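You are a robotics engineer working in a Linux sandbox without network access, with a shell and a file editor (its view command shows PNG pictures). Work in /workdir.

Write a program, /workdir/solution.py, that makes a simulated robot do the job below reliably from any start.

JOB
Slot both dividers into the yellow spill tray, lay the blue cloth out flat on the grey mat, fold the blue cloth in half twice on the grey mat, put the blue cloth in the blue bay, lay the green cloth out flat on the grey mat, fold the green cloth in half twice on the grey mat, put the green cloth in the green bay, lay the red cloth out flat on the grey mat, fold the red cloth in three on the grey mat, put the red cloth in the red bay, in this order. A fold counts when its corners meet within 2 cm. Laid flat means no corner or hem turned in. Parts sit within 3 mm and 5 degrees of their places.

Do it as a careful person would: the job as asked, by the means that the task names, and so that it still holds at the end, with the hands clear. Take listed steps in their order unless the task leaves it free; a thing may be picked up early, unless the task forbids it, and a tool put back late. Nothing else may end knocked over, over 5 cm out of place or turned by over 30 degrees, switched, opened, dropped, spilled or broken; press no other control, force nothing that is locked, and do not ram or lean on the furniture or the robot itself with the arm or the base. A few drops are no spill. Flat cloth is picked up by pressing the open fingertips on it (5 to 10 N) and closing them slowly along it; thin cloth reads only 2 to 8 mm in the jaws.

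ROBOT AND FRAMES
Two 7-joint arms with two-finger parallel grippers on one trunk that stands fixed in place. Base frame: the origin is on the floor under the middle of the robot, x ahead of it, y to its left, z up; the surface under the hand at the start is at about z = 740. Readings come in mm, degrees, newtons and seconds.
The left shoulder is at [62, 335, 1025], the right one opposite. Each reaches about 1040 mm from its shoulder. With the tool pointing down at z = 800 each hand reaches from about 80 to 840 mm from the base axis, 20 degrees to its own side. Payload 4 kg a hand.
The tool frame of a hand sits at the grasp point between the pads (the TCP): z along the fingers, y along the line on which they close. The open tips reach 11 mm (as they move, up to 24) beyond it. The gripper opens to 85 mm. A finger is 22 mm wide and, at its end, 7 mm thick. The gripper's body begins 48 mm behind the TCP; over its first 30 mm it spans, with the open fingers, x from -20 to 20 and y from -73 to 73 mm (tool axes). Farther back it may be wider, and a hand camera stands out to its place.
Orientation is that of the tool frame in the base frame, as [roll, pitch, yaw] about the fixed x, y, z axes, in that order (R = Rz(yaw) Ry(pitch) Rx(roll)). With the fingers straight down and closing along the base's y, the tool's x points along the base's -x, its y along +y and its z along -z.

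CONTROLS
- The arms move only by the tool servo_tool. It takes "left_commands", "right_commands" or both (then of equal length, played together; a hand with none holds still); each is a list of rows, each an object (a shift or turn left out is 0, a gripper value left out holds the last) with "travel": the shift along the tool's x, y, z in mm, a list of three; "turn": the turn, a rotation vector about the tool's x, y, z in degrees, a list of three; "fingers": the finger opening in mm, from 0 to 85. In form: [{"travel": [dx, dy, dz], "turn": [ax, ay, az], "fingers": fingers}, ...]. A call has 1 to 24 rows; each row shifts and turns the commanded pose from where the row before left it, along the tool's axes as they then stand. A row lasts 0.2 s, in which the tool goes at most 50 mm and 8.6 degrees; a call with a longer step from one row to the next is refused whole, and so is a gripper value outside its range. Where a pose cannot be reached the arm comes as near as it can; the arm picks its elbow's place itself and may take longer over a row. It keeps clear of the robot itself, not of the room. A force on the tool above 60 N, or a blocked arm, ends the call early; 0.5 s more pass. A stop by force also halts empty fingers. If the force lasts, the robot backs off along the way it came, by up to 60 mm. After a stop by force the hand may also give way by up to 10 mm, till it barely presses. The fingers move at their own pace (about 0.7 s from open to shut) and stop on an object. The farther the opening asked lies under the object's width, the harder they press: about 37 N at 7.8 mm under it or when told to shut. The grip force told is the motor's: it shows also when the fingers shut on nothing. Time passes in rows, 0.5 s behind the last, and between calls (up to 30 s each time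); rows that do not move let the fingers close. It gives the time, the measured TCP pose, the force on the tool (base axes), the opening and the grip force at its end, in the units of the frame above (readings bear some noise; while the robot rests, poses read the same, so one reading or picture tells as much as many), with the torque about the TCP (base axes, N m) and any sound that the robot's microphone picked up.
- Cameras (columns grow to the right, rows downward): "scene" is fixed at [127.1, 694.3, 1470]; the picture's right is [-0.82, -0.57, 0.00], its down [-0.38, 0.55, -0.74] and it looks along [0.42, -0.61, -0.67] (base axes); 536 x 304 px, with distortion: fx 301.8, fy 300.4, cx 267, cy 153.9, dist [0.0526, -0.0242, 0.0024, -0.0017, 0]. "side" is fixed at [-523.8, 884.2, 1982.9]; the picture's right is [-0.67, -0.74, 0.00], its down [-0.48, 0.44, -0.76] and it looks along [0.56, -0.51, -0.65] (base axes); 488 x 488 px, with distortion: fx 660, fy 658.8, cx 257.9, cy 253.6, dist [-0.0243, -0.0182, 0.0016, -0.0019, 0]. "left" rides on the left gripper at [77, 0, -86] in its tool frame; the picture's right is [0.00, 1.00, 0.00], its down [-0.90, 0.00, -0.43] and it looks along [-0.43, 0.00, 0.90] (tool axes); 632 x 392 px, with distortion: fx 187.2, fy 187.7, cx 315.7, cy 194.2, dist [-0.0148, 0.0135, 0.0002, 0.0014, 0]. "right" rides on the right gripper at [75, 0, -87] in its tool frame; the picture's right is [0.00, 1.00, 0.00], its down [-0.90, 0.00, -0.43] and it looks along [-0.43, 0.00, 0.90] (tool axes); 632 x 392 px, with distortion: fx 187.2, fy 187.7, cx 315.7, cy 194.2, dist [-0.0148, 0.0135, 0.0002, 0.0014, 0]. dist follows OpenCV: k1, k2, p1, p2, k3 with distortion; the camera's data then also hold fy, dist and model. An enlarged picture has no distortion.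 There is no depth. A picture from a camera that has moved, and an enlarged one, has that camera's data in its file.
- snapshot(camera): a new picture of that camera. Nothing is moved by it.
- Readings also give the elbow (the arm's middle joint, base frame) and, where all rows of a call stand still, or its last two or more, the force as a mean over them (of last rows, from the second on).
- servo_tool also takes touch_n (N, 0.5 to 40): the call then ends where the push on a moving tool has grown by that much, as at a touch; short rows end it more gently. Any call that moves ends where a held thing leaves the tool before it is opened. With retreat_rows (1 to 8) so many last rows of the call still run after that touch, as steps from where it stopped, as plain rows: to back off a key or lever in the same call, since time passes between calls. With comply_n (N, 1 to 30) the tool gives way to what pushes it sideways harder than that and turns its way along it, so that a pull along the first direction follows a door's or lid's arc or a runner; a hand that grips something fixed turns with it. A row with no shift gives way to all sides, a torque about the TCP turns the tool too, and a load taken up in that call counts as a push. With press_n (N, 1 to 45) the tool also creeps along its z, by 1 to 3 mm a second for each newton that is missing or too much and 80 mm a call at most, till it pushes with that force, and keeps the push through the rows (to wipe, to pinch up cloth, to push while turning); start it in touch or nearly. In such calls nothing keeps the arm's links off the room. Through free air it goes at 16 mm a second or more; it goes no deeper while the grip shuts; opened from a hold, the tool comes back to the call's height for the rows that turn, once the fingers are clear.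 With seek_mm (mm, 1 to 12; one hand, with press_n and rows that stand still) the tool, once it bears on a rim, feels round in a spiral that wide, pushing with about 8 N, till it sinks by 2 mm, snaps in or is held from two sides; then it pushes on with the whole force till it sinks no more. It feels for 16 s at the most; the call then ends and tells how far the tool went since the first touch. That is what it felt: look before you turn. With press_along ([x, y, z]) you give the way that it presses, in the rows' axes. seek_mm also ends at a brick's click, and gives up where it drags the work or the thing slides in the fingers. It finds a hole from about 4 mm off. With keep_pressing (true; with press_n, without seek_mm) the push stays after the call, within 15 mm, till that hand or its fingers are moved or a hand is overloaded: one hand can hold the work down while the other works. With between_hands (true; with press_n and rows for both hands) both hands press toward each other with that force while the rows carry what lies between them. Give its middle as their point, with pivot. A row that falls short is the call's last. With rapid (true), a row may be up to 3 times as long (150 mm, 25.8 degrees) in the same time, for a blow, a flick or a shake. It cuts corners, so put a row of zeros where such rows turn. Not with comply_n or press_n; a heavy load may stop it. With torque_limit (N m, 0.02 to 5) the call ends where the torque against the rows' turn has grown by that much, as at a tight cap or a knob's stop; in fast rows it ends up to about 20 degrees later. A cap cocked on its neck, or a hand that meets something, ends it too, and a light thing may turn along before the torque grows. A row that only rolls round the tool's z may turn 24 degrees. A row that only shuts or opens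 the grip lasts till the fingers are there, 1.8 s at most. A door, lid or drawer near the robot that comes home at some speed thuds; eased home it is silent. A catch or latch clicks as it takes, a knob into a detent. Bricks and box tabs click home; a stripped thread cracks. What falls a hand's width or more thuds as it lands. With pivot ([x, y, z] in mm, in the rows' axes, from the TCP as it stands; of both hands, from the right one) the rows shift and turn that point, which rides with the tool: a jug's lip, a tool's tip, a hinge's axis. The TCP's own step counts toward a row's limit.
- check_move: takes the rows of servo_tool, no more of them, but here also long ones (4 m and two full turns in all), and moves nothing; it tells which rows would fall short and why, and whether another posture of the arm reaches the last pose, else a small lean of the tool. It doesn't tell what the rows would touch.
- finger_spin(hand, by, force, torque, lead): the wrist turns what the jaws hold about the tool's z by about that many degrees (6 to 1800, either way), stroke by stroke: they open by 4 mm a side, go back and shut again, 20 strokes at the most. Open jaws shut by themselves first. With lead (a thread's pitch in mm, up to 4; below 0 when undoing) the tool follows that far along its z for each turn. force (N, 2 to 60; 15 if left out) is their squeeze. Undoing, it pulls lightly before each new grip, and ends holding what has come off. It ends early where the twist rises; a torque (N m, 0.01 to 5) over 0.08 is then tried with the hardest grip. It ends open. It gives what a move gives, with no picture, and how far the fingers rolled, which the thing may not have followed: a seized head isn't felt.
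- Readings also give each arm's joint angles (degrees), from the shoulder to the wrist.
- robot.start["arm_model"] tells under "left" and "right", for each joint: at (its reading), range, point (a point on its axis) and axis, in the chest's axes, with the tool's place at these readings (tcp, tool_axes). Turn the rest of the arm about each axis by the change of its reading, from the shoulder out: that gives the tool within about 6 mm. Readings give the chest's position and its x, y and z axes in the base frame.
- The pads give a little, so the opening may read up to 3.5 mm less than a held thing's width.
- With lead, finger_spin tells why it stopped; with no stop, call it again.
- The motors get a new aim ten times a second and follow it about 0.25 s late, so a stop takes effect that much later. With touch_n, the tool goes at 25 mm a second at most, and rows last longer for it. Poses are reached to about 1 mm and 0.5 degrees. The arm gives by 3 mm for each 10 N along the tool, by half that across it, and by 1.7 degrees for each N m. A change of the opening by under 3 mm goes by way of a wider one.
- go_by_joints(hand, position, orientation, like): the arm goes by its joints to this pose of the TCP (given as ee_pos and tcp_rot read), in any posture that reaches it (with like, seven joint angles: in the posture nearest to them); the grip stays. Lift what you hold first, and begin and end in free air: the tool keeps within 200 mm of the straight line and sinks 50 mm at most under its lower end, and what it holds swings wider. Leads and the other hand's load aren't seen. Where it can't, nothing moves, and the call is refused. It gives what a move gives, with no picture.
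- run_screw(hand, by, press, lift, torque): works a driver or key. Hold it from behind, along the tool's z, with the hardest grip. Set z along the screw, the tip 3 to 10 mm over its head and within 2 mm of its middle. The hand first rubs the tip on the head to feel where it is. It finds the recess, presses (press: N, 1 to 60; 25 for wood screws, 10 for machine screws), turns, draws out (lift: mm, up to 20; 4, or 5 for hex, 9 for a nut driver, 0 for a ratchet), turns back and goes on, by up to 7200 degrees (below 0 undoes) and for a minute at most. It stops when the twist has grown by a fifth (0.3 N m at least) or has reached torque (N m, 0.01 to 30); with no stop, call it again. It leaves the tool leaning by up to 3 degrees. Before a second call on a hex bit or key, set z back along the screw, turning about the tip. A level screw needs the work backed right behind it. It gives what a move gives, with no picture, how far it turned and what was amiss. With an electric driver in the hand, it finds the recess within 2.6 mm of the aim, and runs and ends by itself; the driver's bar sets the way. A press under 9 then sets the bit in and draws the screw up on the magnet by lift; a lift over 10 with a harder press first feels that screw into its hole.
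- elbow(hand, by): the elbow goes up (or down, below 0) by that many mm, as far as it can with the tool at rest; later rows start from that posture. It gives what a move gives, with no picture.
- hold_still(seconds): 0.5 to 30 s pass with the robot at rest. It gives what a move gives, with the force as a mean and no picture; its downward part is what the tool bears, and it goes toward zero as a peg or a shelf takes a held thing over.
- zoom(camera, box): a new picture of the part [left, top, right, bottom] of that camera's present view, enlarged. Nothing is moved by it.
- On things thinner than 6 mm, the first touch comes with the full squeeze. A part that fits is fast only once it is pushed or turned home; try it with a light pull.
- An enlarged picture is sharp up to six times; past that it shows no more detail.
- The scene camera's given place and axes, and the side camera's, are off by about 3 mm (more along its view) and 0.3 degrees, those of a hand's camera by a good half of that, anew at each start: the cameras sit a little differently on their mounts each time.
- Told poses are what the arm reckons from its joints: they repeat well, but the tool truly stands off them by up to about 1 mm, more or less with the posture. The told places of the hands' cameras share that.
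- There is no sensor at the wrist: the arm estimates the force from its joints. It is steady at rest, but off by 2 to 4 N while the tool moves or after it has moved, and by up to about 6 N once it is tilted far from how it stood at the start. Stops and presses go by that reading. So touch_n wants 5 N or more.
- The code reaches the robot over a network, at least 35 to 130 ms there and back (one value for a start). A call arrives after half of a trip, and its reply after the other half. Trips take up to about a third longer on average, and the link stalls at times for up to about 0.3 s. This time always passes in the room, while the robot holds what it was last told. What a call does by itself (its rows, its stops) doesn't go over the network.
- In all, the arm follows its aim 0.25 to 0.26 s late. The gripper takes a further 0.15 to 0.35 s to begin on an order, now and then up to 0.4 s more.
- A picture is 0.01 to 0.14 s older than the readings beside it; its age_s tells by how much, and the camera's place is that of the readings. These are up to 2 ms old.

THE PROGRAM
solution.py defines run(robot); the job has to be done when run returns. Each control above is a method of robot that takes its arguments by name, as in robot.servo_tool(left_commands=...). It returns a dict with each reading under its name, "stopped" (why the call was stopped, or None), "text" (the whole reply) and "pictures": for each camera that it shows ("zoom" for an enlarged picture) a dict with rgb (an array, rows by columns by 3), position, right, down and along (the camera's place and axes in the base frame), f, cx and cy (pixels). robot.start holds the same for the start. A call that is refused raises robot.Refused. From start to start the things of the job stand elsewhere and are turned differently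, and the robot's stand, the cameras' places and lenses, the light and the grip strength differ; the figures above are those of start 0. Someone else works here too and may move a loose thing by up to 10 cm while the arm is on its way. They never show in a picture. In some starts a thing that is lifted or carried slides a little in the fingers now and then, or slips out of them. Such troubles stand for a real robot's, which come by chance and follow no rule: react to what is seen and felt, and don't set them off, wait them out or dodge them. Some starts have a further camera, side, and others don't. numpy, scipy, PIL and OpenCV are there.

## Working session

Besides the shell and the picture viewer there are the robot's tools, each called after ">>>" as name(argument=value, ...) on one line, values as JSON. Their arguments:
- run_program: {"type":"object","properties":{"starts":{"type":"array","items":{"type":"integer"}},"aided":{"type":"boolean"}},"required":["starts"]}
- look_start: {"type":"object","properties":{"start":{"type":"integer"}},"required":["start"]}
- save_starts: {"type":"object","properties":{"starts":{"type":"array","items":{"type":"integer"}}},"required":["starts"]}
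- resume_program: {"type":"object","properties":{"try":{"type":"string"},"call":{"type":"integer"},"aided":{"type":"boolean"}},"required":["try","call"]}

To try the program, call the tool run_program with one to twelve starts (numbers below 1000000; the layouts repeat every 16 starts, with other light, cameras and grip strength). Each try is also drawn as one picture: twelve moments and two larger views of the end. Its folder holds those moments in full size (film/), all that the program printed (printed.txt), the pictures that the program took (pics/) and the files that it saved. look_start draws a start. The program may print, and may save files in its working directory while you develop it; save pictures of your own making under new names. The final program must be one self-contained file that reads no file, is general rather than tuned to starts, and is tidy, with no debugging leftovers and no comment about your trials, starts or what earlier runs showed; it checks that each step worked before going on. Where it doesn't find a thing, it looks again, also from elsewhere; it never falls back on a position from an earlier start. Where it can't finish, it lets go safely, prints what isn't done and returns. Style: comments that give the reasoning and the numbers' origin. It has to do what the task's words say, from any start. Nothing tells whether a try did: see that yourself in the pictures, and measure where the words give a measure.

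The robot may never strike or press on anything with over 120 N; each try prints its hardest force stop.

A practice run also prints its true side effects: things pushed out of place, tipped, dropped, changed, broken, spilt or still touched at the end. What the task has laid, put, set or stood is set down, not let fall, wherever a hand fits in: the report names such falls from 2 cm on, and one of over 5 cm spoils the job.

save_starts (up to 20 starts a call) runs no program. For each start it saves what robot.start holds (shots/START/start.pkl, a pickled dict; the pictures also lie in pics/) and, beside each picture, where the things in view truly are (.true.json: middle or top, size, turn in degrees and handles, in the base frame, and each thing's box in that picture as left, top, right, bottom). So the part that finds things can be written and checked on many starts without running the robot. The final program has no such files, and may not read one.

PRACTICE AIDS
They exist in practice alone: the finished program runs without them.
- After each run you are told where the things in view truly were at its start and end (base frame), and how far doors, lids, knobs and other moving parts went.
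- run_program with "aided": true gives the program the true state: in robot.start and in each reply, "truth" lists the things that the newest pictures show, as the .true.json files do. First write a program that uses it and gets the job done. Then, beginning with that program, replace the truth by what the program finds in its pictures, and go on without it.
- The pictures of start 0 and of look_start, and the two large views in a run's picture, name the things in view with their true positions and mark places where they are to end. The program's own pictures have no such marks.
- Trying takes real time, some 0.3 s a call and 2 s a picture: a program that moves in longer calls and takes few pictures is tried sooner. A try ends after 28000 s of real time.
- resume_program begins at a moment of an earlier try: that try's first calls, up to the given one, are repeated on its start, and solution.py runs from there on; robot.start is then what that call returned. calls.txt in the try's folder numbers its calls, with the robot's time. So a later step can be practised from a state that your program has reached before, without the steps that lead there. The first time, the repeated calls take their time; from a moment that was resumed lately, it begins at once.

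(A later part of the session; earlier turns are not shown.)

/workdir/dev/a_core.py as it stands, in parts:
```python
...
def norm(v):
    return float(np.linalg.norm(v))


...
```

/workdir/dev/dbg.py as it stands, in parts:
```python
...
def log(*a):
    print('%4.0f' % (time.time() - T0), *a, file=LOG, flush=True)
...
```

```bash
cd /workdir; cat > dev/ops.py <<'E'
import sys,re,json,numpy as np
# one line per operation
for d in sys.argv[1:]:
    t=open(d+'/log.txt').read()
    for blk in t.split(' OP ')[1:]:
        name=blk.split('\n')[0]
        plan=re.findall(r'PLAN (.*)',blk)
        if plan and plan[-1]=="None" and not name.startswith(('fold','third','stow')): continue
        pr=[l for l in blk.split('\n') if 'press_n' in l]
        gaps=re.findall(r'gap=([\d.]+)',pr[-1]) if pr else ''
        st=re.findall(r'STATE (\S+) (\S+) .*(\[\[.*\]\])',blk); seen=re.findall(r'SEEN (\d+) (\[.*?\]) (\[.*?\])',blk)
        pl=''.join(h[0].upper()+n for h,n in re.findall(r"'(\w+)', (\d+)",plan[-1])) if plan else ''
        out=[d.split('start')[1],name,pl,*gaps,'>']
        if st:
            K=np.array(json.loads(st[0][2])); out+=[st[0][0],'z',*(K[:,2]-741)]
            D=np.linalg.norm(K[:,None,:2]-K[:,:2],axis=2)[np.triu_indices(4,1)]
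            if name.startswith(('fold','third','stow','nudge')): out+=['d',*np.sort(D).round().astype(int)]
        if seen and float(st[0][0])>.85 or seen and name.startswith(('fold','third','nudge')): out+=['|',*(re.sub(r'[\[\].]','',x).split()[k] for x in seen[0][1:2] for k in range(4)),'m',*re.sub(r'[\[\].]','',seen[0][2]).split()]
        print(*out,*[x[:70] for x in re.findall(r'!! (.*)',blk)])
E
python3 dev/ops.py runs/020*
```

```text
0 lay110 L8R24 2.0 8.5 > 0.84 z 1 1 1 1
0 lay211 L2R2 24.4 23.7 > 0.85 z 1 1 1 1 stopped in row 4 (right hand): the held thing left the tool; the comma
0 lay216 L2R2 2.9 2.9 > 0.93 z 1 1 1 1 | 255 240 252 245 m 5 2 0 13
0 lay225W L2R2 2.9 2.9 > 0.95 z 11 15 18 14 | 257 256 256 249 m 13 7 2 3
0 smooth2 R2 > 0.95 z 11 13 17 14 | 247 243 255 259 m 9 7 4 7
0 lay227W L2R2 1.6 4.0 > 1.0 z 1 1 1 1 | 258 258 249 256 m 4 2 3 3
0 fold1 p1 t4 b40 R4L4 1.6 1.2 > 0.6 z 1 1 1 17 d 22 225 235 242 254 261 | 132 324 321 254 m 3 4 200 1 stopped in row 3 (right hand): the held thing left the tool; the comma
0 fold2 p0 t2 b34 L2R24 2.3 2.3 > 0.35 z 1 15 1 24 d 30 92 106 188 231 259 | 249 143 242 61 m 8 14 16 26 right hand out of reach, approached as far as the arm can: row 1 (row 
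0 stow p0 t2 b34 R2 4.4 > 0.28 z 4 16 4 21 d 4 77 81 174 180 181
0 single L2 3.2 > 0.52 z 5 1 1 18
0 lay197 L2R2 16.4 15.2 > 0.54 z 2 1 1 19 stopped in row 6 (left hand): the held thing left the tool; the comman
0 lay197 L2R2 2.9 2.3 > 0.96 z 1 2 17 14 | 247 254 254 255 m 5 11 8 2
0 smooth3 L2 > 0.98 z 1 2 11 17 | 245 256 253 255 m 1 5 7 1
0 fold1 p1 t4 b40 R4L4 2.0 2.3 > 0.51 z 11 2 5 8 d 1 9 249 250 256 257 | 127 257 123 259 m 3 3 1 4
0 fold2 p1 t4 b40 L4R24 4.0 3.2 > 0.27 z 6 1 8 17 d 7 8 13 18 25 27 | 130 126 133 129 m 5 3 1 4
0 stow p1 t4 b40 R4 6.8 > 0.24 z 6 4 11 19 d 8 10 12 15 17 18
0 single L24 2.3 > 0.62 z 1 1 1 1
0 lay202 L2R2 12.3 12.0 > 0.62 z 1 1 2 1 stopped in row 7 (left hand): the held thing left the tool; the comman
0 lay192 L2R2 2.0 2.9 > 0.95 z 10 1 2 0 | 292 251 285 257 m 0 17 1 4
0 lay255W L2R2 4.0 2.3 > 0.98 z 1 17 16 13 | 253 298 251 297 m 2 2 8 15
0 smooth2 L2 > 0.99 z 1 15 17 13 | 253 299 252 297 m 2 2 3 7
0 third1 p1 t4 b34 L4R4 5.2 2.3 > 0.7 z 1 4 7 13 d 117 121 244 251 269 280 | 202 252 206 260 m 1 0 0 1
0 third2 p1 t4 b34 L4R4 2.0 2.3 > 0.36 z 17 3 3 11 d 73 82 247 251 255 267 | 262 104 259 105 m 4 2 1 1
0 stow p0 t4 b40 R4 6.8 > 0.34 z 20 8 12 33 d 66 83 238 240 249 252
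1 lay221W L2R16 2.9 2.9 > 0.95 z 1 1 1 1 | 242 255 247 255 m 2 1 0 1
1 smooth0  > 0.95 z 1 1 1 1 | 242 255 248 255 m 3 1 0 2
1 lay225W L2R2 3.5 2.9 > 0.98 z 13 12 14 13 | 260 258 258 258 m 4 5 1 0 stopped in row 9 (left hand): the held thing left the tool; the comman
1 fold1 p0 t4 b40 R2L2 1.6 1.6 > 0.52 z 3 4 10 12 d 11 22 254 257 257 261 | 263 140 260 128 m 3 5 1 0
1 fold2 p1 t2 b34 L2R24 4.5 3.5 > 0.27 z 3 13 12 5 d 10 13 15 16 23 30 | 130 142 130 136 m 10 1 4 2
1 stow p1 t4 b34 R4 10.2 > 0.26 z 7 17 14 10 d 12 16 16 19 23 31
1 single L2 3.2 > 0.33 z 13 5 20 10
1 single L2 3.2 > 0.33 z 11 4 1 1
1 single L2 5.1 > 0.56 z 0 5 20 3
1 lay206 L2R2 2.9 3.5 > 0.93 z 1 11 1 1 | 245 249 251 258 m 16 1 1 5
1 smooth1 R2 > 0.95 z 1 11 1 1 | 247 252 250 262 m 12 1 1 4
1 lay220W L2R2 2.9 4.8 > 0.4 z 1 2 1 23 stopped in row 9 (right hand): the held thing left the tool; the comma
1 lay195 L2R2 1.9 2.6 > 0.69 z 1 1 0 18
1 lay220 L2R2 5.8 3.2 > 0.96 z 16 16 12 14 | 255 254 251 256 m 6 4 5 15
1 smooth2 L2 > 0.97 z 12 16 12 18 | 255 253 250 257 m 2 3 5 10
1 fold1 p0 t4 b34 R2L2 1.6 2.6 > 0.51 z 10 3 5 17 d 15 19 234 245 248 259 | 125 263 134 261 m 2 2 5 7
1 fold2 p0 t4 b34 R4L24 4.5 3.2 > 0.26 z 16 18 2 16 d 2 11 13 16 26 28 | 130 118 143 132 m 1 3 4 12
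1 stow p0 t4 b40 R4 9.3 > 0.24 z 10 14 4 15 d 12 13 17 18 21 31
1 single L16 2.6 > 0.67 z 1 9 1 0
1 lay220W L8R32 > 0.67 z 1 9 1 0 left hand out of reach, approached as far as the arm can: row 17 (row 
1 lay220 L2R2 2.9 2.9 > 0.96 z 10 1 2 0 | 259 303 257 283 m 3 1 30 3
1 lay253W L2R2 3.2 2.6 > 0.98 z 1 16 12 14 | 255 300 259 297 m 1 1 2 21
1 lay269W L2R2 2.6 3.8 > 0.96 z 1 17 1 14 | 255 298 251 299 m 3 1 1 23
1 smooth1 L2 > 0.96 z 1 13 1 14 | 255 298 251 300 m 4 1 0 14
1 lay267W L2R2 3.2 1.6 > 0.96 z 1 14 1 14 | 255 294 249 300 m 4 0 2 14 stopped in row 10 (right hand): the held thing left the tool; the comm
1 smooth1 L2 > 0.99 z 1 11 6 14 | 254 301 261 300 m 3 0 4 9
1 lay270W L2R2 2.9 1.6 > 0.98 z 1 11 1 15 | 255 301 256 300 m 1 1 6 9
1 smooth2 L2 > 0.99 z 0 10 7 15 | 254 302 262 300 m 3 1 5 8
1 lay268W L2R2 2.6 2.9 > 0.96 z 16 7 10 1 | 300 258 298 247 m 6 2 9 4
1 smooth2 R2 >
11 lay87 L2R24 2.3 2.6 > 0.54 z 9 2 9 1
11 lay116 L8R24 2.3 4.3 > 0.75 z 3 13 2 1
11 lay196 L2R2 15.2 15.5 > 0.74 z 1 13 1 1 stopped in row 6 (right hand): the held thing left the tool; the comma
11 lay199 L2R2 15.2 15.8 > 0.76 z 1 13 1 1 stopped in row 6 (right hand): the held thing left the tool; the comma
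11 lay199 L2R2 2.0 2.0 > 0.98 z 11 1 1 24 | 254 258 254 251 m 3 3 19 3
11 smooth1 R2 > 0.99 z 11 1 1 8 | 253 259 256 249 m 3 3 1 1
11 fold1 p0 t2 b40 R2L2 1.7 1.7 > 0.49 z 6 1 1 5 d 10 17 246 252 255 261 | 259 106 258 129 m 5 2 6 6
11 fold2 p0 t4 b40 L4R32 3.6 7.3 > 0.26 z 6 1 9 6 d 11 16 27 35 35 48 | 126 130 128 128 m 13 1 3 2
11 stow p1 t2 b34 R2 9.6 > 0.24 z 11 4 11 11 d 6 10 14 29 35 40
11 single L2 3.3 > 0.55 z 12 8 1 12
11 lay132 L2R2 1.7 2.3 > 0.43 z 1 1 1 12
11 lay192 L2R2 4.0 3.3 > 0.36 z 1 5 14 1 stopped in row 9 (left hand): the held thing left the tool; the comman
11 lay134 L8R8 > 0.36 z 1 3 13 1 stopped in row 8 (right hand): the force on the tool passed its limit 
11 lay188 L2R16 3.3 2.3 > 0.72 z 1 1 14 18
11 single L2 4.0 > 0.46 z 12 1 0 22
11 single L2 2.0 > 0.53 z 1 1 19 1
11 lay127 L16R8 2.6 2.3 > 0.83 z 14 0 1 1
11 lay204 L2R2 24.1 24.1 > 0.85 z 17 0 1 1 stopped in row 4 (right hand): the held thing left the tool; the comma
11 lay202 L2R2 3.6 7.9 > 0.98 z 12 2 1 1 | 253 256 256 257 m 8 2 17 6
11 smooth3 L2 > 1.0 z 11 1 1 1 | 256 258 258 256 m 5 3 18 3
11 lay226W L2R2 2.6 2.0 >
2 single L2 2.4 > 0.53 z 1 0 2 16
2 lay201 L2R2 2.4 2.0 > 0.99 z 11 1 4 1 | 258 260 261 251 m 4 0 17 1
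2 smooth1 R2 > 0.94 z 12 1 4 1 | 244 239 258 260 m 3 7 3 7
2 lay228W L2R2 2.4 2.4 > 0.98 z 2 12 5 15 | 259 255 258 244 m 3 11 1 2
2 smooth1 R2 > 0.96 z 3 12 5 7 | 260 257 257 240 m 1 8 1 1
2 lay226W L2R2 2.4 1.5 > 0.96 z 2 13 1 11 | 246 256 256 255 m 3 5 4 1
2 fold1 p1 t2 b34 R3L3 2.4 1.5 > 0.5 z 2 8 13 12 d 5 5 246 248 251 253 | 128 263 128 255 m 1 3 2 1
2 fold2 p0 t2 b40 R3L24 3.6 3.2 > 0.25 z 16 5 9 8 d 4 4 5 5 7 8 | 132 129 135 124 m 0 2 7 4 stopped in row 11 (left hand): the arm was blocked; the commanded pose
2 stow p0 t2 b34 R3 3.2 > 0.25 z 22 9 12 10 d 1 8 9 12 20 21
2 single L2 3.2 > 0.3 z 8 1 2 15
2 lay97 L2R16 2.0 3.2 > 0.31 z 1 2 1 22
2 single L2 2.4 > 0.44 z 9 1 25 2
2 lay212 L2R2 2.4 2.0 > 0.74 z 7 16 17 5
2 lay222W L2R2 2.8 2.0 > 0.94 z 4 2 4 1 | 249 253 255 255 m 17 1 6 1
2 smooth2 L2 > 0.98 z 2 3 4 1 | 257 255 259 258 m 0 17 0 4
2 lay228W L2R2 2.4 2.4 > 0.93 z 1 4 4 1 | 246 255 244 260 m 1 2 3 17
2 smooth1 L2 > 0.96 z 1 1 3 1 | 248 256 255 260 m 1 2 5 18
2 lay227W L2R2 20.4 20.0 > 0.92 z 2 3 5 1 | 244 252 243 259 m 1 2 4 17 stopped in row 5 (left hand): the held thing left the tool; the comman
2 smooth1 L2 > 0.95 z 1 1 3 1 | 243 256 252 260 m 0 0 3 21
2 lay226W L2R2 2.4 2.4 > 0.95 z 1 4 4 1 | 245 258 246 260 m 0 1 1 17
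2 smooth1 L2 >
4 single L2 2.9 > 0.68 z 1 2 1 16
4 lay149 L2R16 7.5 8.1 > 0.7 z 1 0 1 16 stopped in row 8 (right hand): the held thing left the tool; the comma
4 lay160 L8R2 2.9 3.9 > 0.81 z 14 12 5 1
4 lay220 L2R2 2.9 7.5 > 0.99 z 1 9 2 22 | 259 257 254 248 m 3 25 1 1
4 smooth1 R2 > 0.99 z 1 9 2 18 | 259 257 254 248 m 3 3 1 1
4 fold1 p1 t4 b40 R4L4 3.1 2.3 > 0.5 z 1 13 6 7 d 10 19 239 243 251 256 | 122 262 128 259 m 3 4 5 2
4 fold2 p1 t4 b40 R4L24 4.4 3.9 > 0.23 z 1 5 3 11 d 5 7 12 15 19 21 | 103 136 125 130 m 3 1 4 11 stopped in row 10 (left hand): the arm was blocked (hand on the other 
4 stow p1 t2 b34 R2 > 0.24 z 1 5 4 13 d 4 7 10 12 12 14
4 stow p1 t2 b34 R2 8.8 > 0.25 z 4 16 6 9 d 9 14 19 24 26 33
4 single L2 2.9 > 0.7 z 2 3 1 13
4 lay223W L2R2 2.9 8.1 > 0.96 z 1 1 7 15 | 244 252 259 255 m 15 2 19 0
4 smooth2 L2 > 0.98 z 1 1 7 18 | 248 257 259 254 m 6 5 19 0
4 lay224W L16R8 2.3 2.3 > 0.96 z 2 20 12 1 | 240 256 263 259 m 4 6 6 10
4 smooth3 L16 > 1.0 z 3 19 12 1 | 257 257 258 258 m 3 3 1 5
4 fold1 p1 t4 b40 R4L4 3.6 2.9 > 0.52 z 3 14 9 18 d 9 9 249 250 254 256 | 127 259 129 258 m 1 1 0 2
4 fold2 p0 t4 b40 R4L24 4.4 6.8 > 0.26 z 10 5 5 10 d 4 9 10 12 14 20 | 133 125 132 134 m 0 3 1 7 stopped in row 10 (left hand): the arm was blocked (hand on the other 
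4 stow p0 t4 b34 R4 6.5 > 0.23 z 19 8 10 11 d 5 5 7 9 10 11
4 single L2 3.1 > 0.28 z 19 6 1 5
4 lay90 L2R16 3.9 6.5 > 0.44 z 23 4 1 7
4 single L2 2.3 > 0.67 z 11 5 9 9
4 lay142 L8R8 3.1 0.0 > 0.66 z 17 13 9 14
4 single L2 2.1 > 0.58 z 14 14 4 6
4 lay151 L2R16 2.9 1.3 > 0.72 z 1 10 1 1
4 lay214 L8R2 3.6 9.1 > 0.77 z 1 1 11 1
4 lay215 L2R2 2.9 3.1 > 0.96 z 1 11 0 1 | 258 291 252 287 m 3 11 5 10
4 lay256W L2R2 2.1 2.9 > 0.92 z 13 12 14 12 | 251 295 237 296 m 11 8 3 3
4 lay264W L24R8 11.2 12.0 > 0.94 z 17 17 13 11 | 294 255 300 245 m 4 12 6 6 stopped in row 7 (right hand): the held thing left the tool; the comma
4 smooth3 L2 > 0.98 z 17 5 11 11 | 259 299 249 298 m 13 4 4 5
4 lay225W L2R32 2.9 2.9 > right hand out of reach, approached as far as the arm can: row 14 (row right hand out of reach, approached as far as the arm can: row 1 (row  right hand out of reach, approached as far as the arm can: row 1 (row  right hand out of reach, approached as far as the arm can: row 1 (row  right hand out of reach, approached as far as the arm can: row 1 (row 
7 lay156 L16R24 3.1 1.9 > 0.89 z 6 9 10 2 | 241 237 258 259 m 47 3 2 2
7 lay228W L2R8 1.9 2.9 > 0.98 z 8 9 11 1 | 254 248 253 260 m 6 3 2 0
7 smooth1 L2 > 0.98 z 8 7 11 1 | 254 248 253 259 m 5 3 1 0
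7 fold1 p1 t4 b40 R4L4 1.9 2.9 > 0.5 z 7 6 9 21 d 5 9 250 252 252 254 | 252 119 258 129 m 3 2 2 3
7 fold2 p1 t4 b40 R4L24 3.1 4.8 > 0.25 z 3 3 7 12 d 8 8 8 9 15 16 | 130 129 122 131 m 4 2 3 1
7 stow p1 t2 b34 R2 6.7 > 0.24 z 5 4 10 16 d 4 5 7 8 9 9
7 single L2 1.9 > 0.69 z 4 4 1 13
7 lay221W L2R2 6.7 4.3 > 0.98 z 4 2 8 15 | 249 251 250 259 m 15 1 10 1
7 smooth2 L2 > 1.0 z 4 3 9 16 | 253 257 255 256 m 5 1 18 0
7 lay226W L2R2 1.7 2.4 > 0.99 z 1 1 1 1 | 253 258 255 256 m 0 8 4 12
7 smooth2 L2 > 0.9 z 0 0 1 1 | 218 261 260 234 m 2 3 14 4
7 lay228W L2R2 2.4 3.1 > 0.98 z 14 16 3 12 | 257 257 257 249 m 8 2 5 1
7 smooth1 L2 > 0.98 z 13 9 3 12 | 257 257 257 249 m 2 2 5 1
7 fold1 p0 t2 b40 R2L2 20.4 18.0 > 0.99 z 13 8 3 18 d 243 245 248 257 347 355 | 256 255 255 251 m 3 2 8 1 stopped in row 5 (left hand): the held thing left the tool; the comman
7 fold2 p1 t2 b34 R2L2 2.4 8.9 > 0.51 z 2 1 5 1 d 12 17 243 247 254 258 | 129 255 128 258 m 3 0 0 10
7 stow p1 t2 b40 R2 3.1 > 0.32 z 38 10 56 34 d 30 31 117 127 141 146
7 single L2 2.9 > 0.73 z 13 0 1 19
7 lay160 L2R8 2.4 6.0 > 0.73 z 1 13 1 1
7 lay210 L2R2 2.4 1.7 > 0.87 z 1 1 12 18 | 240 287 235 294 m 4 38 3 3
7 lay263W L2R2 2.4 2.4 > 0.96 z 13 15 1 14 | 249 292 251 296 m 8 1 2 3
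7 smooth1 R2 > 0.96 z 13 15 1 12 | 249 291 252 296 m 4 1 2 3
7 third1 p0 t2 b40 L2R2 2.4 1.9 > 0.67 z 13 4 13 12 d 102 105 244 246 262 269 | 254 197 256 197 m 2 4 0 1 stopped in row 10 (right hand): the held thing left the tool; the comm
7 third2 p0 t2 b34 L2R2 1.9 2.9 > 0.36 z 16 6 15 7 d 63 84 245 252 258 260 | 262 105 259 94 m 2 3 2 0
7 stow p1 t2 b40 R2 7.2 > 0.33 z 14 4 19 7 d 58 82 228 228 232 251
```

```bash
cd /workdir
cat > dev/pick.py <<'E'
import sys,re
# pick.py regex rundirs -> zoom pickles following ops that match
for d in sys.argv[2:]:
    for blk in open(d+'/log.txt').read().split(' OP ')[1:]:
        z=re.findall(r'#(\d+) zoom',blk)
        if z and re.match(sys.argv[1],blk): print(d+'/p%03d.pkl'%int(z[0]))
E
python3 - <<'E'
import re,glob,json,numpy as np
for d in sorted(glob.glob('/workdir/runs/020*')):
    prev=None
    for blk in open(d+'/log.txt').read().split(' OP ')[1:]:
        st=re.findall(r'STATE (\S+) (\S+) .*(\[\[.*\]\])',blk)
        if not st: continue
        K=np.array(json.loads(st[0][2])); name=blk.split('\n')[0]
        if name.startswith('fold'):
            ax=0 if name.startswith('fold1') else 1
            mv=np.abs(K-prev)[:,ax]>120
            it=re.findall(r'corner in tool (.*)',blk)
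            out=[]
            for i in np.flatnonzero(mv):
                st_=np.flatnonzero(~mv); j=st_[np.linalg.norm(K[st_]-K[i],axis=1).argmin()] if ax==0 else st_[prev[st_,2].argmin()]
                out.append('%s z0=%d'%((K[i]-K[j]).tolist(),prev[i,2]-741))
            print(d[-2:],name,*out,'still',(K-prev)[~mv,:2].tolist(),re.sub(r'\.\d*| +(?= )','',it[0]) if it else '')
        prev=K
E
HALF=150 python3 dev/show.py 6 260 $(python3 dev/pick.py fold runs/020*)
```

```text
t0 fold1 p1 t4 b40 [8, -20, 16] z0=1 still [[-1, 0], [0, -1], [-49, 98]] right [10 32 32] left [-11 -0 25]
t0 fold2 p0 t2 b34 [105, 14, 14] z0=1 still [[0, -2], [24, 35], [12, -4]] left [25 -5 21] right [ 14 100 18]
t0 fold1 p1 t4 b40 [-6, -7, 9] z0=1 [1, 1, 3] z0=17 still [[11, 5], [0, 1]] right [-3 0 4] left [-12 -0 23]
t0 fold2 p1 t4 b40 [-12, -24, 7] z0=5 [-12, -6, 16] z0=8 still [[-1, 7], [0, 0]] left [21 -0 12] right [-97 1 57 ]
t1 fold1 p0 t4 b40 [10, -4, -9] z0=13 [22, -4, -6] z0=12 still [[-2, 4], [8, 3]] right [14 -0 11] left [-8 -0 12]
t1 fold2 p1 t2 b34 [4, 9, 10] z0=4 [-23, -4, 9] z0=10 still [[-2, -2], [-4, 0]] left [-3 -1 17] right [-80 -0 59]
t1 fold1 p0 t4 b34 [6, 14, -7] z0=16 [16, 10, -12] z0=12 still [[13, -8], [2, 1]] right [-0 -0 7] left [-6 -0 14]
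t1 fold2 p0 t4 b34 [-22, -18, 14] z0=10 [-13, -9, 16] z0=3 still [[5, 6], [0, 0]] right [12 -0 0] left [-64 -32 68]
11 fold1 p0 t2 b40 [16, 6, 5] z0=11 [5, 9, 4] z0=8 still [[2, -6], [15, -8]] right [2 0 0] left [-11 0 13]
11 fold2 p0 t4 b40 [13, -32, 8] z0=1 [22, 15, 5] z0=5 still [[-5, -3], [0, 0]] left [14 0 -1 ] right [-70 0 46]
t2 fold1 p1 t2 b34 [5, -2, 5] z0=1 [2, 5, 10] z0=11 still [[0, -1], [-7, 3]] right [-1 0 2] left [-13 -0 24 ]
t2 fold2 p0 t2 b40 [-1, -7, 11] z0=2 [1, -4, 3] z0=12 still [[6, 1], [6, 2]] right [20 1 0] left [-99 -0 41]
t4 fold1 p1 t4 b40 [9, -5, 12] z0=9 [-14, 13, -1] z0=2 still [[0, 0], [-4, -5]] right [13 -0 23] left [-5 -0 23]
t4 fold2 p1 t4 b40 [-4, -3, 2] z0=6 [15, -11, 10] z0=7 still [[-2, 0], [-4, 7]] right [ 6 -0 -0] left [-81 0 39]
t4 fold1 p1 t4 b40 [9, 1, -5] z0=12 [7, 5, 15] z0=1 still [[-2, 0], [-6, 5]] right [ 9 -1 24] left [-11 -0 12]
t4 fold2 p0 t4 b40 [-2, -12, 5] z0=3 [8, 5, 5] z0=18 still [[-4, 3], [-9, 4]] right [ 6 -1 2] left [-85 -0 42]
t7 fold1 p1 t4 b40 [8, 3, 1] z0=8 [5, 2, 12] z0=1 still [[-1, 1], [-3, -1]] right [16 -0 23] left [-7 -0 11]
t7 fold2 p1 t4 b40 [9, -1, 4] z0=9 [5, 14, 9] z0=21 still [[-2, 4], [0, 1]] right [13 -0 12] left [-80 1 49]
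t7 fold1 p0 t2 b40 still [[5, 2], [2, -6], [11, -6], [1, 5]] right [25 15 27] left [-1 23 26]
t7 fold2 p1 t2 b34 [-5, 11, 4] z0=3 [241, 33, 0] z0=18 still [[8, 1], [-1, -1]] right [22 -2 24] left [-9 -0 0]
```

View /tmp/m.png

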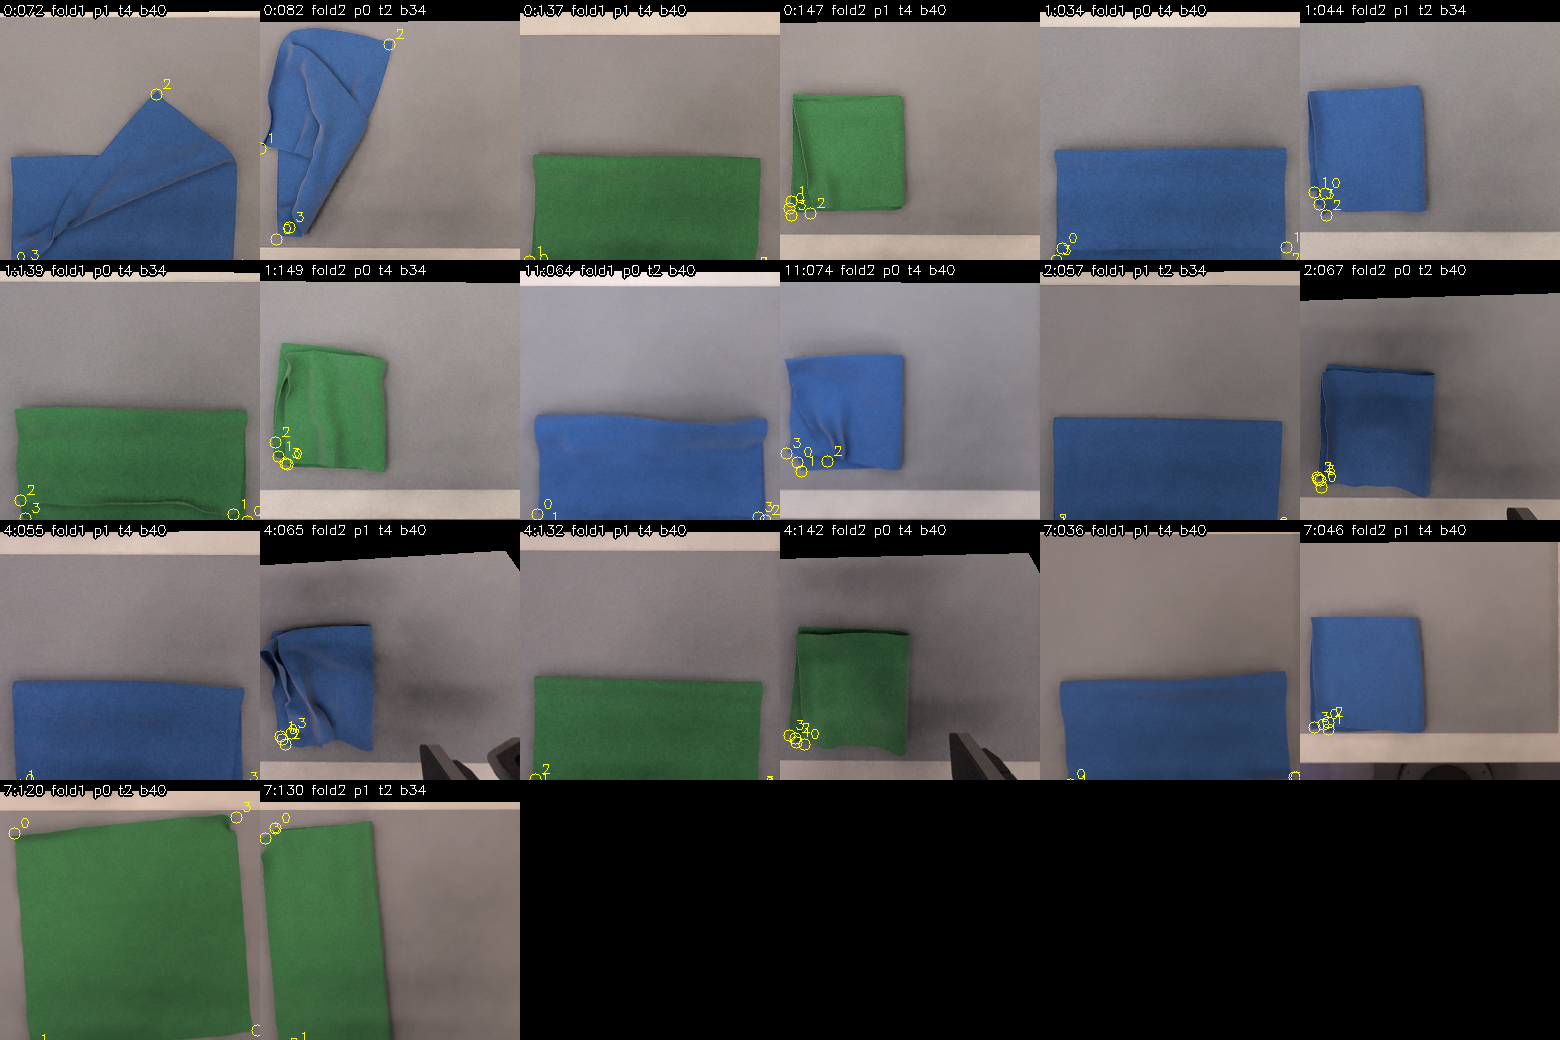

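```bash
cd /workdir; HALF=175 python3 dev/show.py 6 260 $(python3 dev/pick.py '' runs/020_start2 | sed -n '1,6p;10,18p') $(python3 dev/pick.py '' runs/020_start7 | sed -n '7,13p') $(python3 dev/pick.py '' runs/020_start4 | sed -n '4,5p;10,14p')  $(python3 dev/pick.py '' runs/020_start1 | sed -n '18p')
```

```text
(no output)
```

View /tmp/m.png

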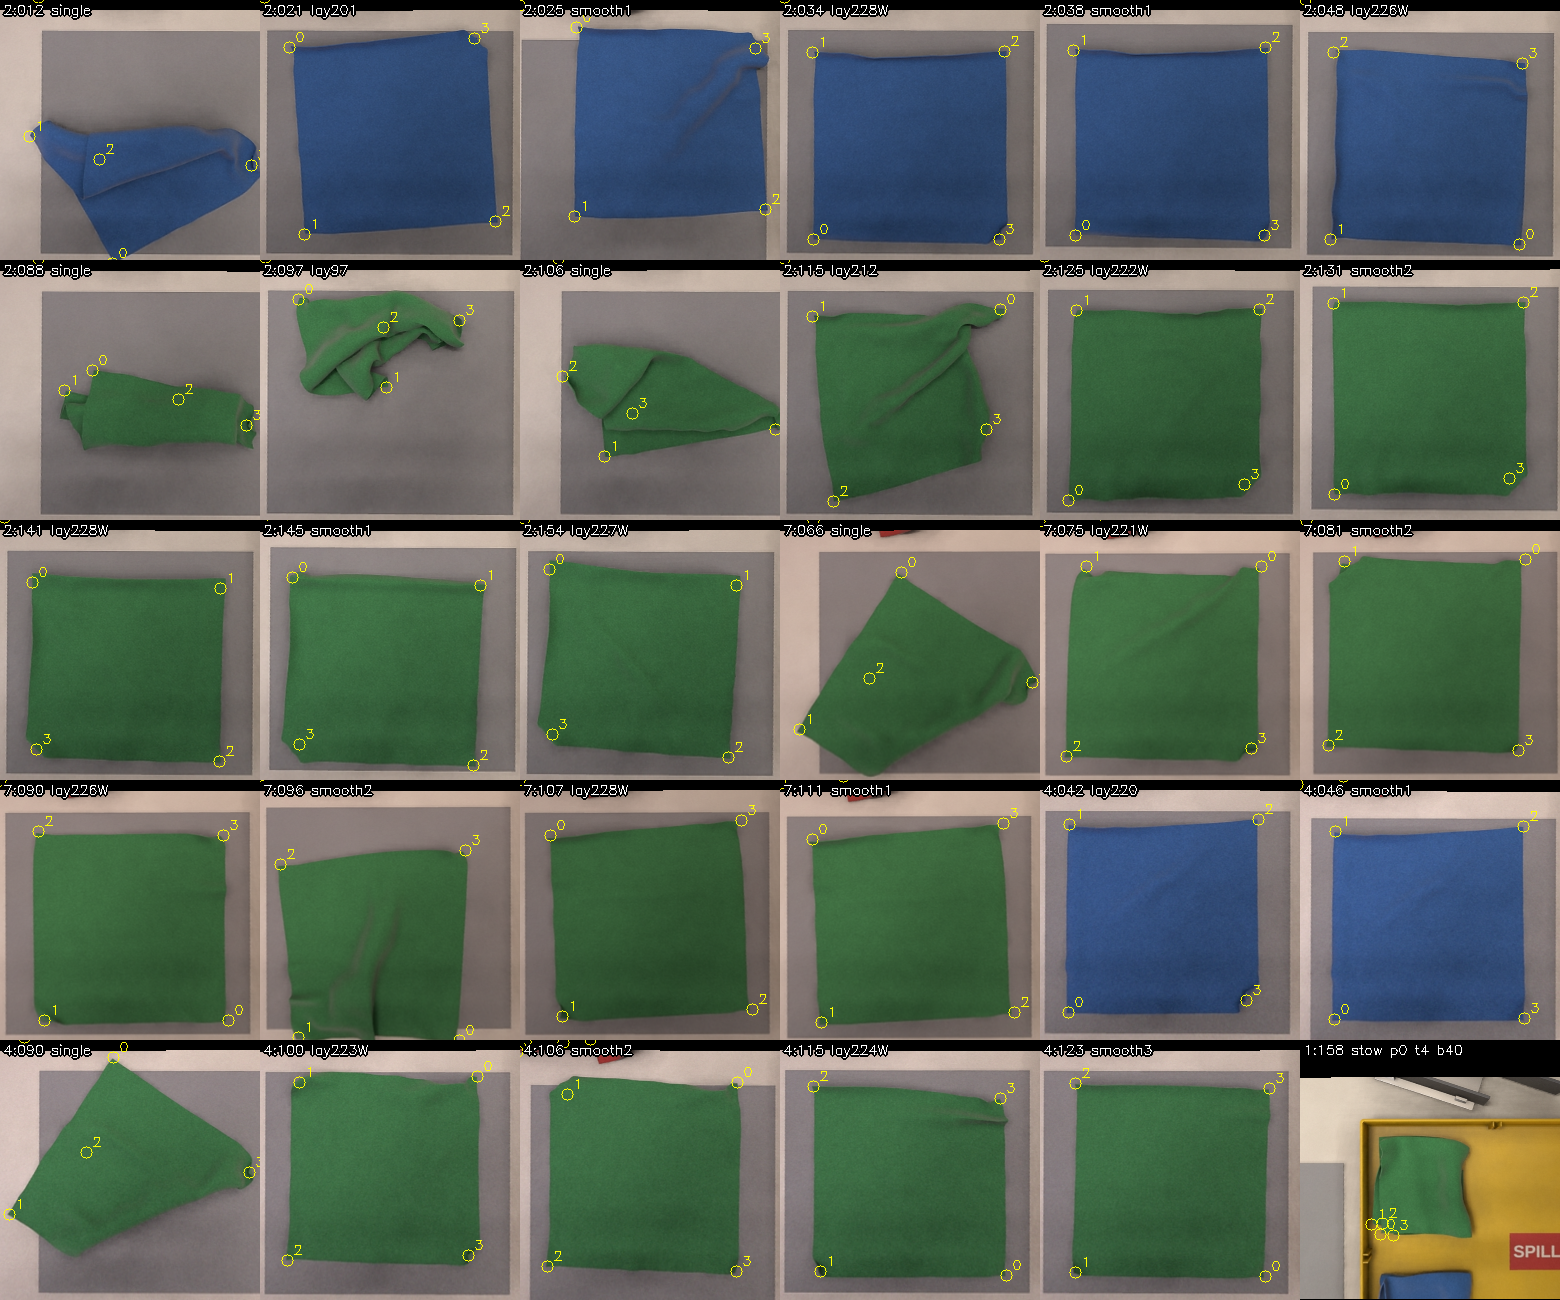

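```bash
cd /workdir; for d in runs/020*; do grep -B1 -E "blocked|passed its limit|out of reach" $d/log.txt | sed -E 's/^ *[0-9]+ //; s/ +/ /g; s/F=\[[^]]*\]//g' | cut -c1-520 | head -5; echo; done; grep -h "left the tool" runs/020_start0/log.txt | head -1 | cut -c200-
```

```text
#79 t=240.5 L p=[415.8 208.5 768.8]  gap=40.4 q=[ -4 43 -36 118 48 37 114] R p=[506.4 205.6 771.5]  gap=40.4 q=[ 42 87 1 1 -20 100 -42] 
#80 t=242.2 L p=[416.1 208.8 804.7]  gap=40.4 q=[ -8 39 -41 117 43 42 119] R p=[506.3 204.9 795.2]  gap=40.4 q=[ 42 84 7 2 -26 102 -43] !! right hand out of reach, approached as far as the arm can: row 1 (row 1: joint 4 at its end (1 is at the shoulder); short by 12.0 mm and 0.0 degrees)

PLAN [('left', 8), ('right', 32)]
#170 t=498.8 L p=[567.4 61.2 871.5]  gap=40.0 q=[ 3 70 -77 60 61 95 -30] R p=[406.3 118.6 859.8]  gap=40.3 q=[ 57 53 -18 67 40 78 33] !! left hand out of reach, approached as far as the arm can: row 17 (row 17: the arm would meet the other arm; short by 8.0 mm and 1.0 degrees) | right hand out of reach, approached as far as the arm can: row 17 (row 17: the arm would meet the other arm; short by 23.0 mm and 6.0 degrees) | stopped in row 17 (left hand): the arm was blocked (arm near the other arm); the commanded pose

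PLAN [('left', 8), ('right', 8)]
#113 t=333.1 L p=[ 518.6 -151.3 767.3]  gap=39.9 q=[ 43 69 -1 40 -6 76 -67] R p=[ 397.6 -216.7 786.7]  gap=41.9 q=[ 21 30 4 131 -17 11 22] !! stopped in row 8 (right hand): the force on the tool passed its limit at 60 N (the readings are from after the stop); the commanded pose is now the measured one

#65 t=198.2 L p=[459.5 108.9 842.6]  gap=40.7 q=[ 21 49 -6 76 -4 78 -24] R p=[369.8 107.3 837.5]  gap=40.0 q=[ 38 45 -27 86 22 52 110] 
#66 t=200.8 L p=[457.1 12. 918.8]  gap=84.8 q=[ 32 37 -6 78 -3 70 -36] R p=[383.4 -79. 889.1]  gap=85.3 q=[ 30 25 -12 108 8 47 71] !! stopped in row 11 (left hand): the arm was blocked; the commanded pose is now the measured one

#63 t=198.6 L p=[362.8 269. 840.7]  gap=40.0 q=[ 9 35 -2 107 0 62 -13] R p=[279.7 264.6 839.6]  gap=40.3 q=[ 56 55 -30 64 26 63 98] 
#64 t=201.0 L p=[370.9 200.3 908.4]  gap=80.9 q=[ 16 20 -4 111 -2 58 -22] R p=[321.1 84.1 884.3]  gap=84.8 q=[ 46 34 -17 94 12 52 53] !! stopped in row 10 (left hand): the arm was blocked (hand on the other arm); the commanded pose is now the measured one
--
#140 t=399.0 L p=[363.8 251.8 841.4]  gap=40.3 q=[ 25 36 18 106 -10 64 -1] R p=[274.7 253. 840.3]  gap=40.8 q=[ 53 55 -35 67 30 63 90] 
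#141 t=401.6 L p=[383.9 168. 913.9]  gap=85.3 q=[ 38 22 17 107 -8 60 -18] R p=[312.5 83.2 890.7]  gap=85.3 q=[ 45 33 -23 94 19 53 44] !! stopped in row 10 (left hand): the arm was blocked (hand on the other arm); the commanded pose is now the measured one


! stopped in row 4 (right hand): the held thing left the tool; the commanded pose is now the measured one
```

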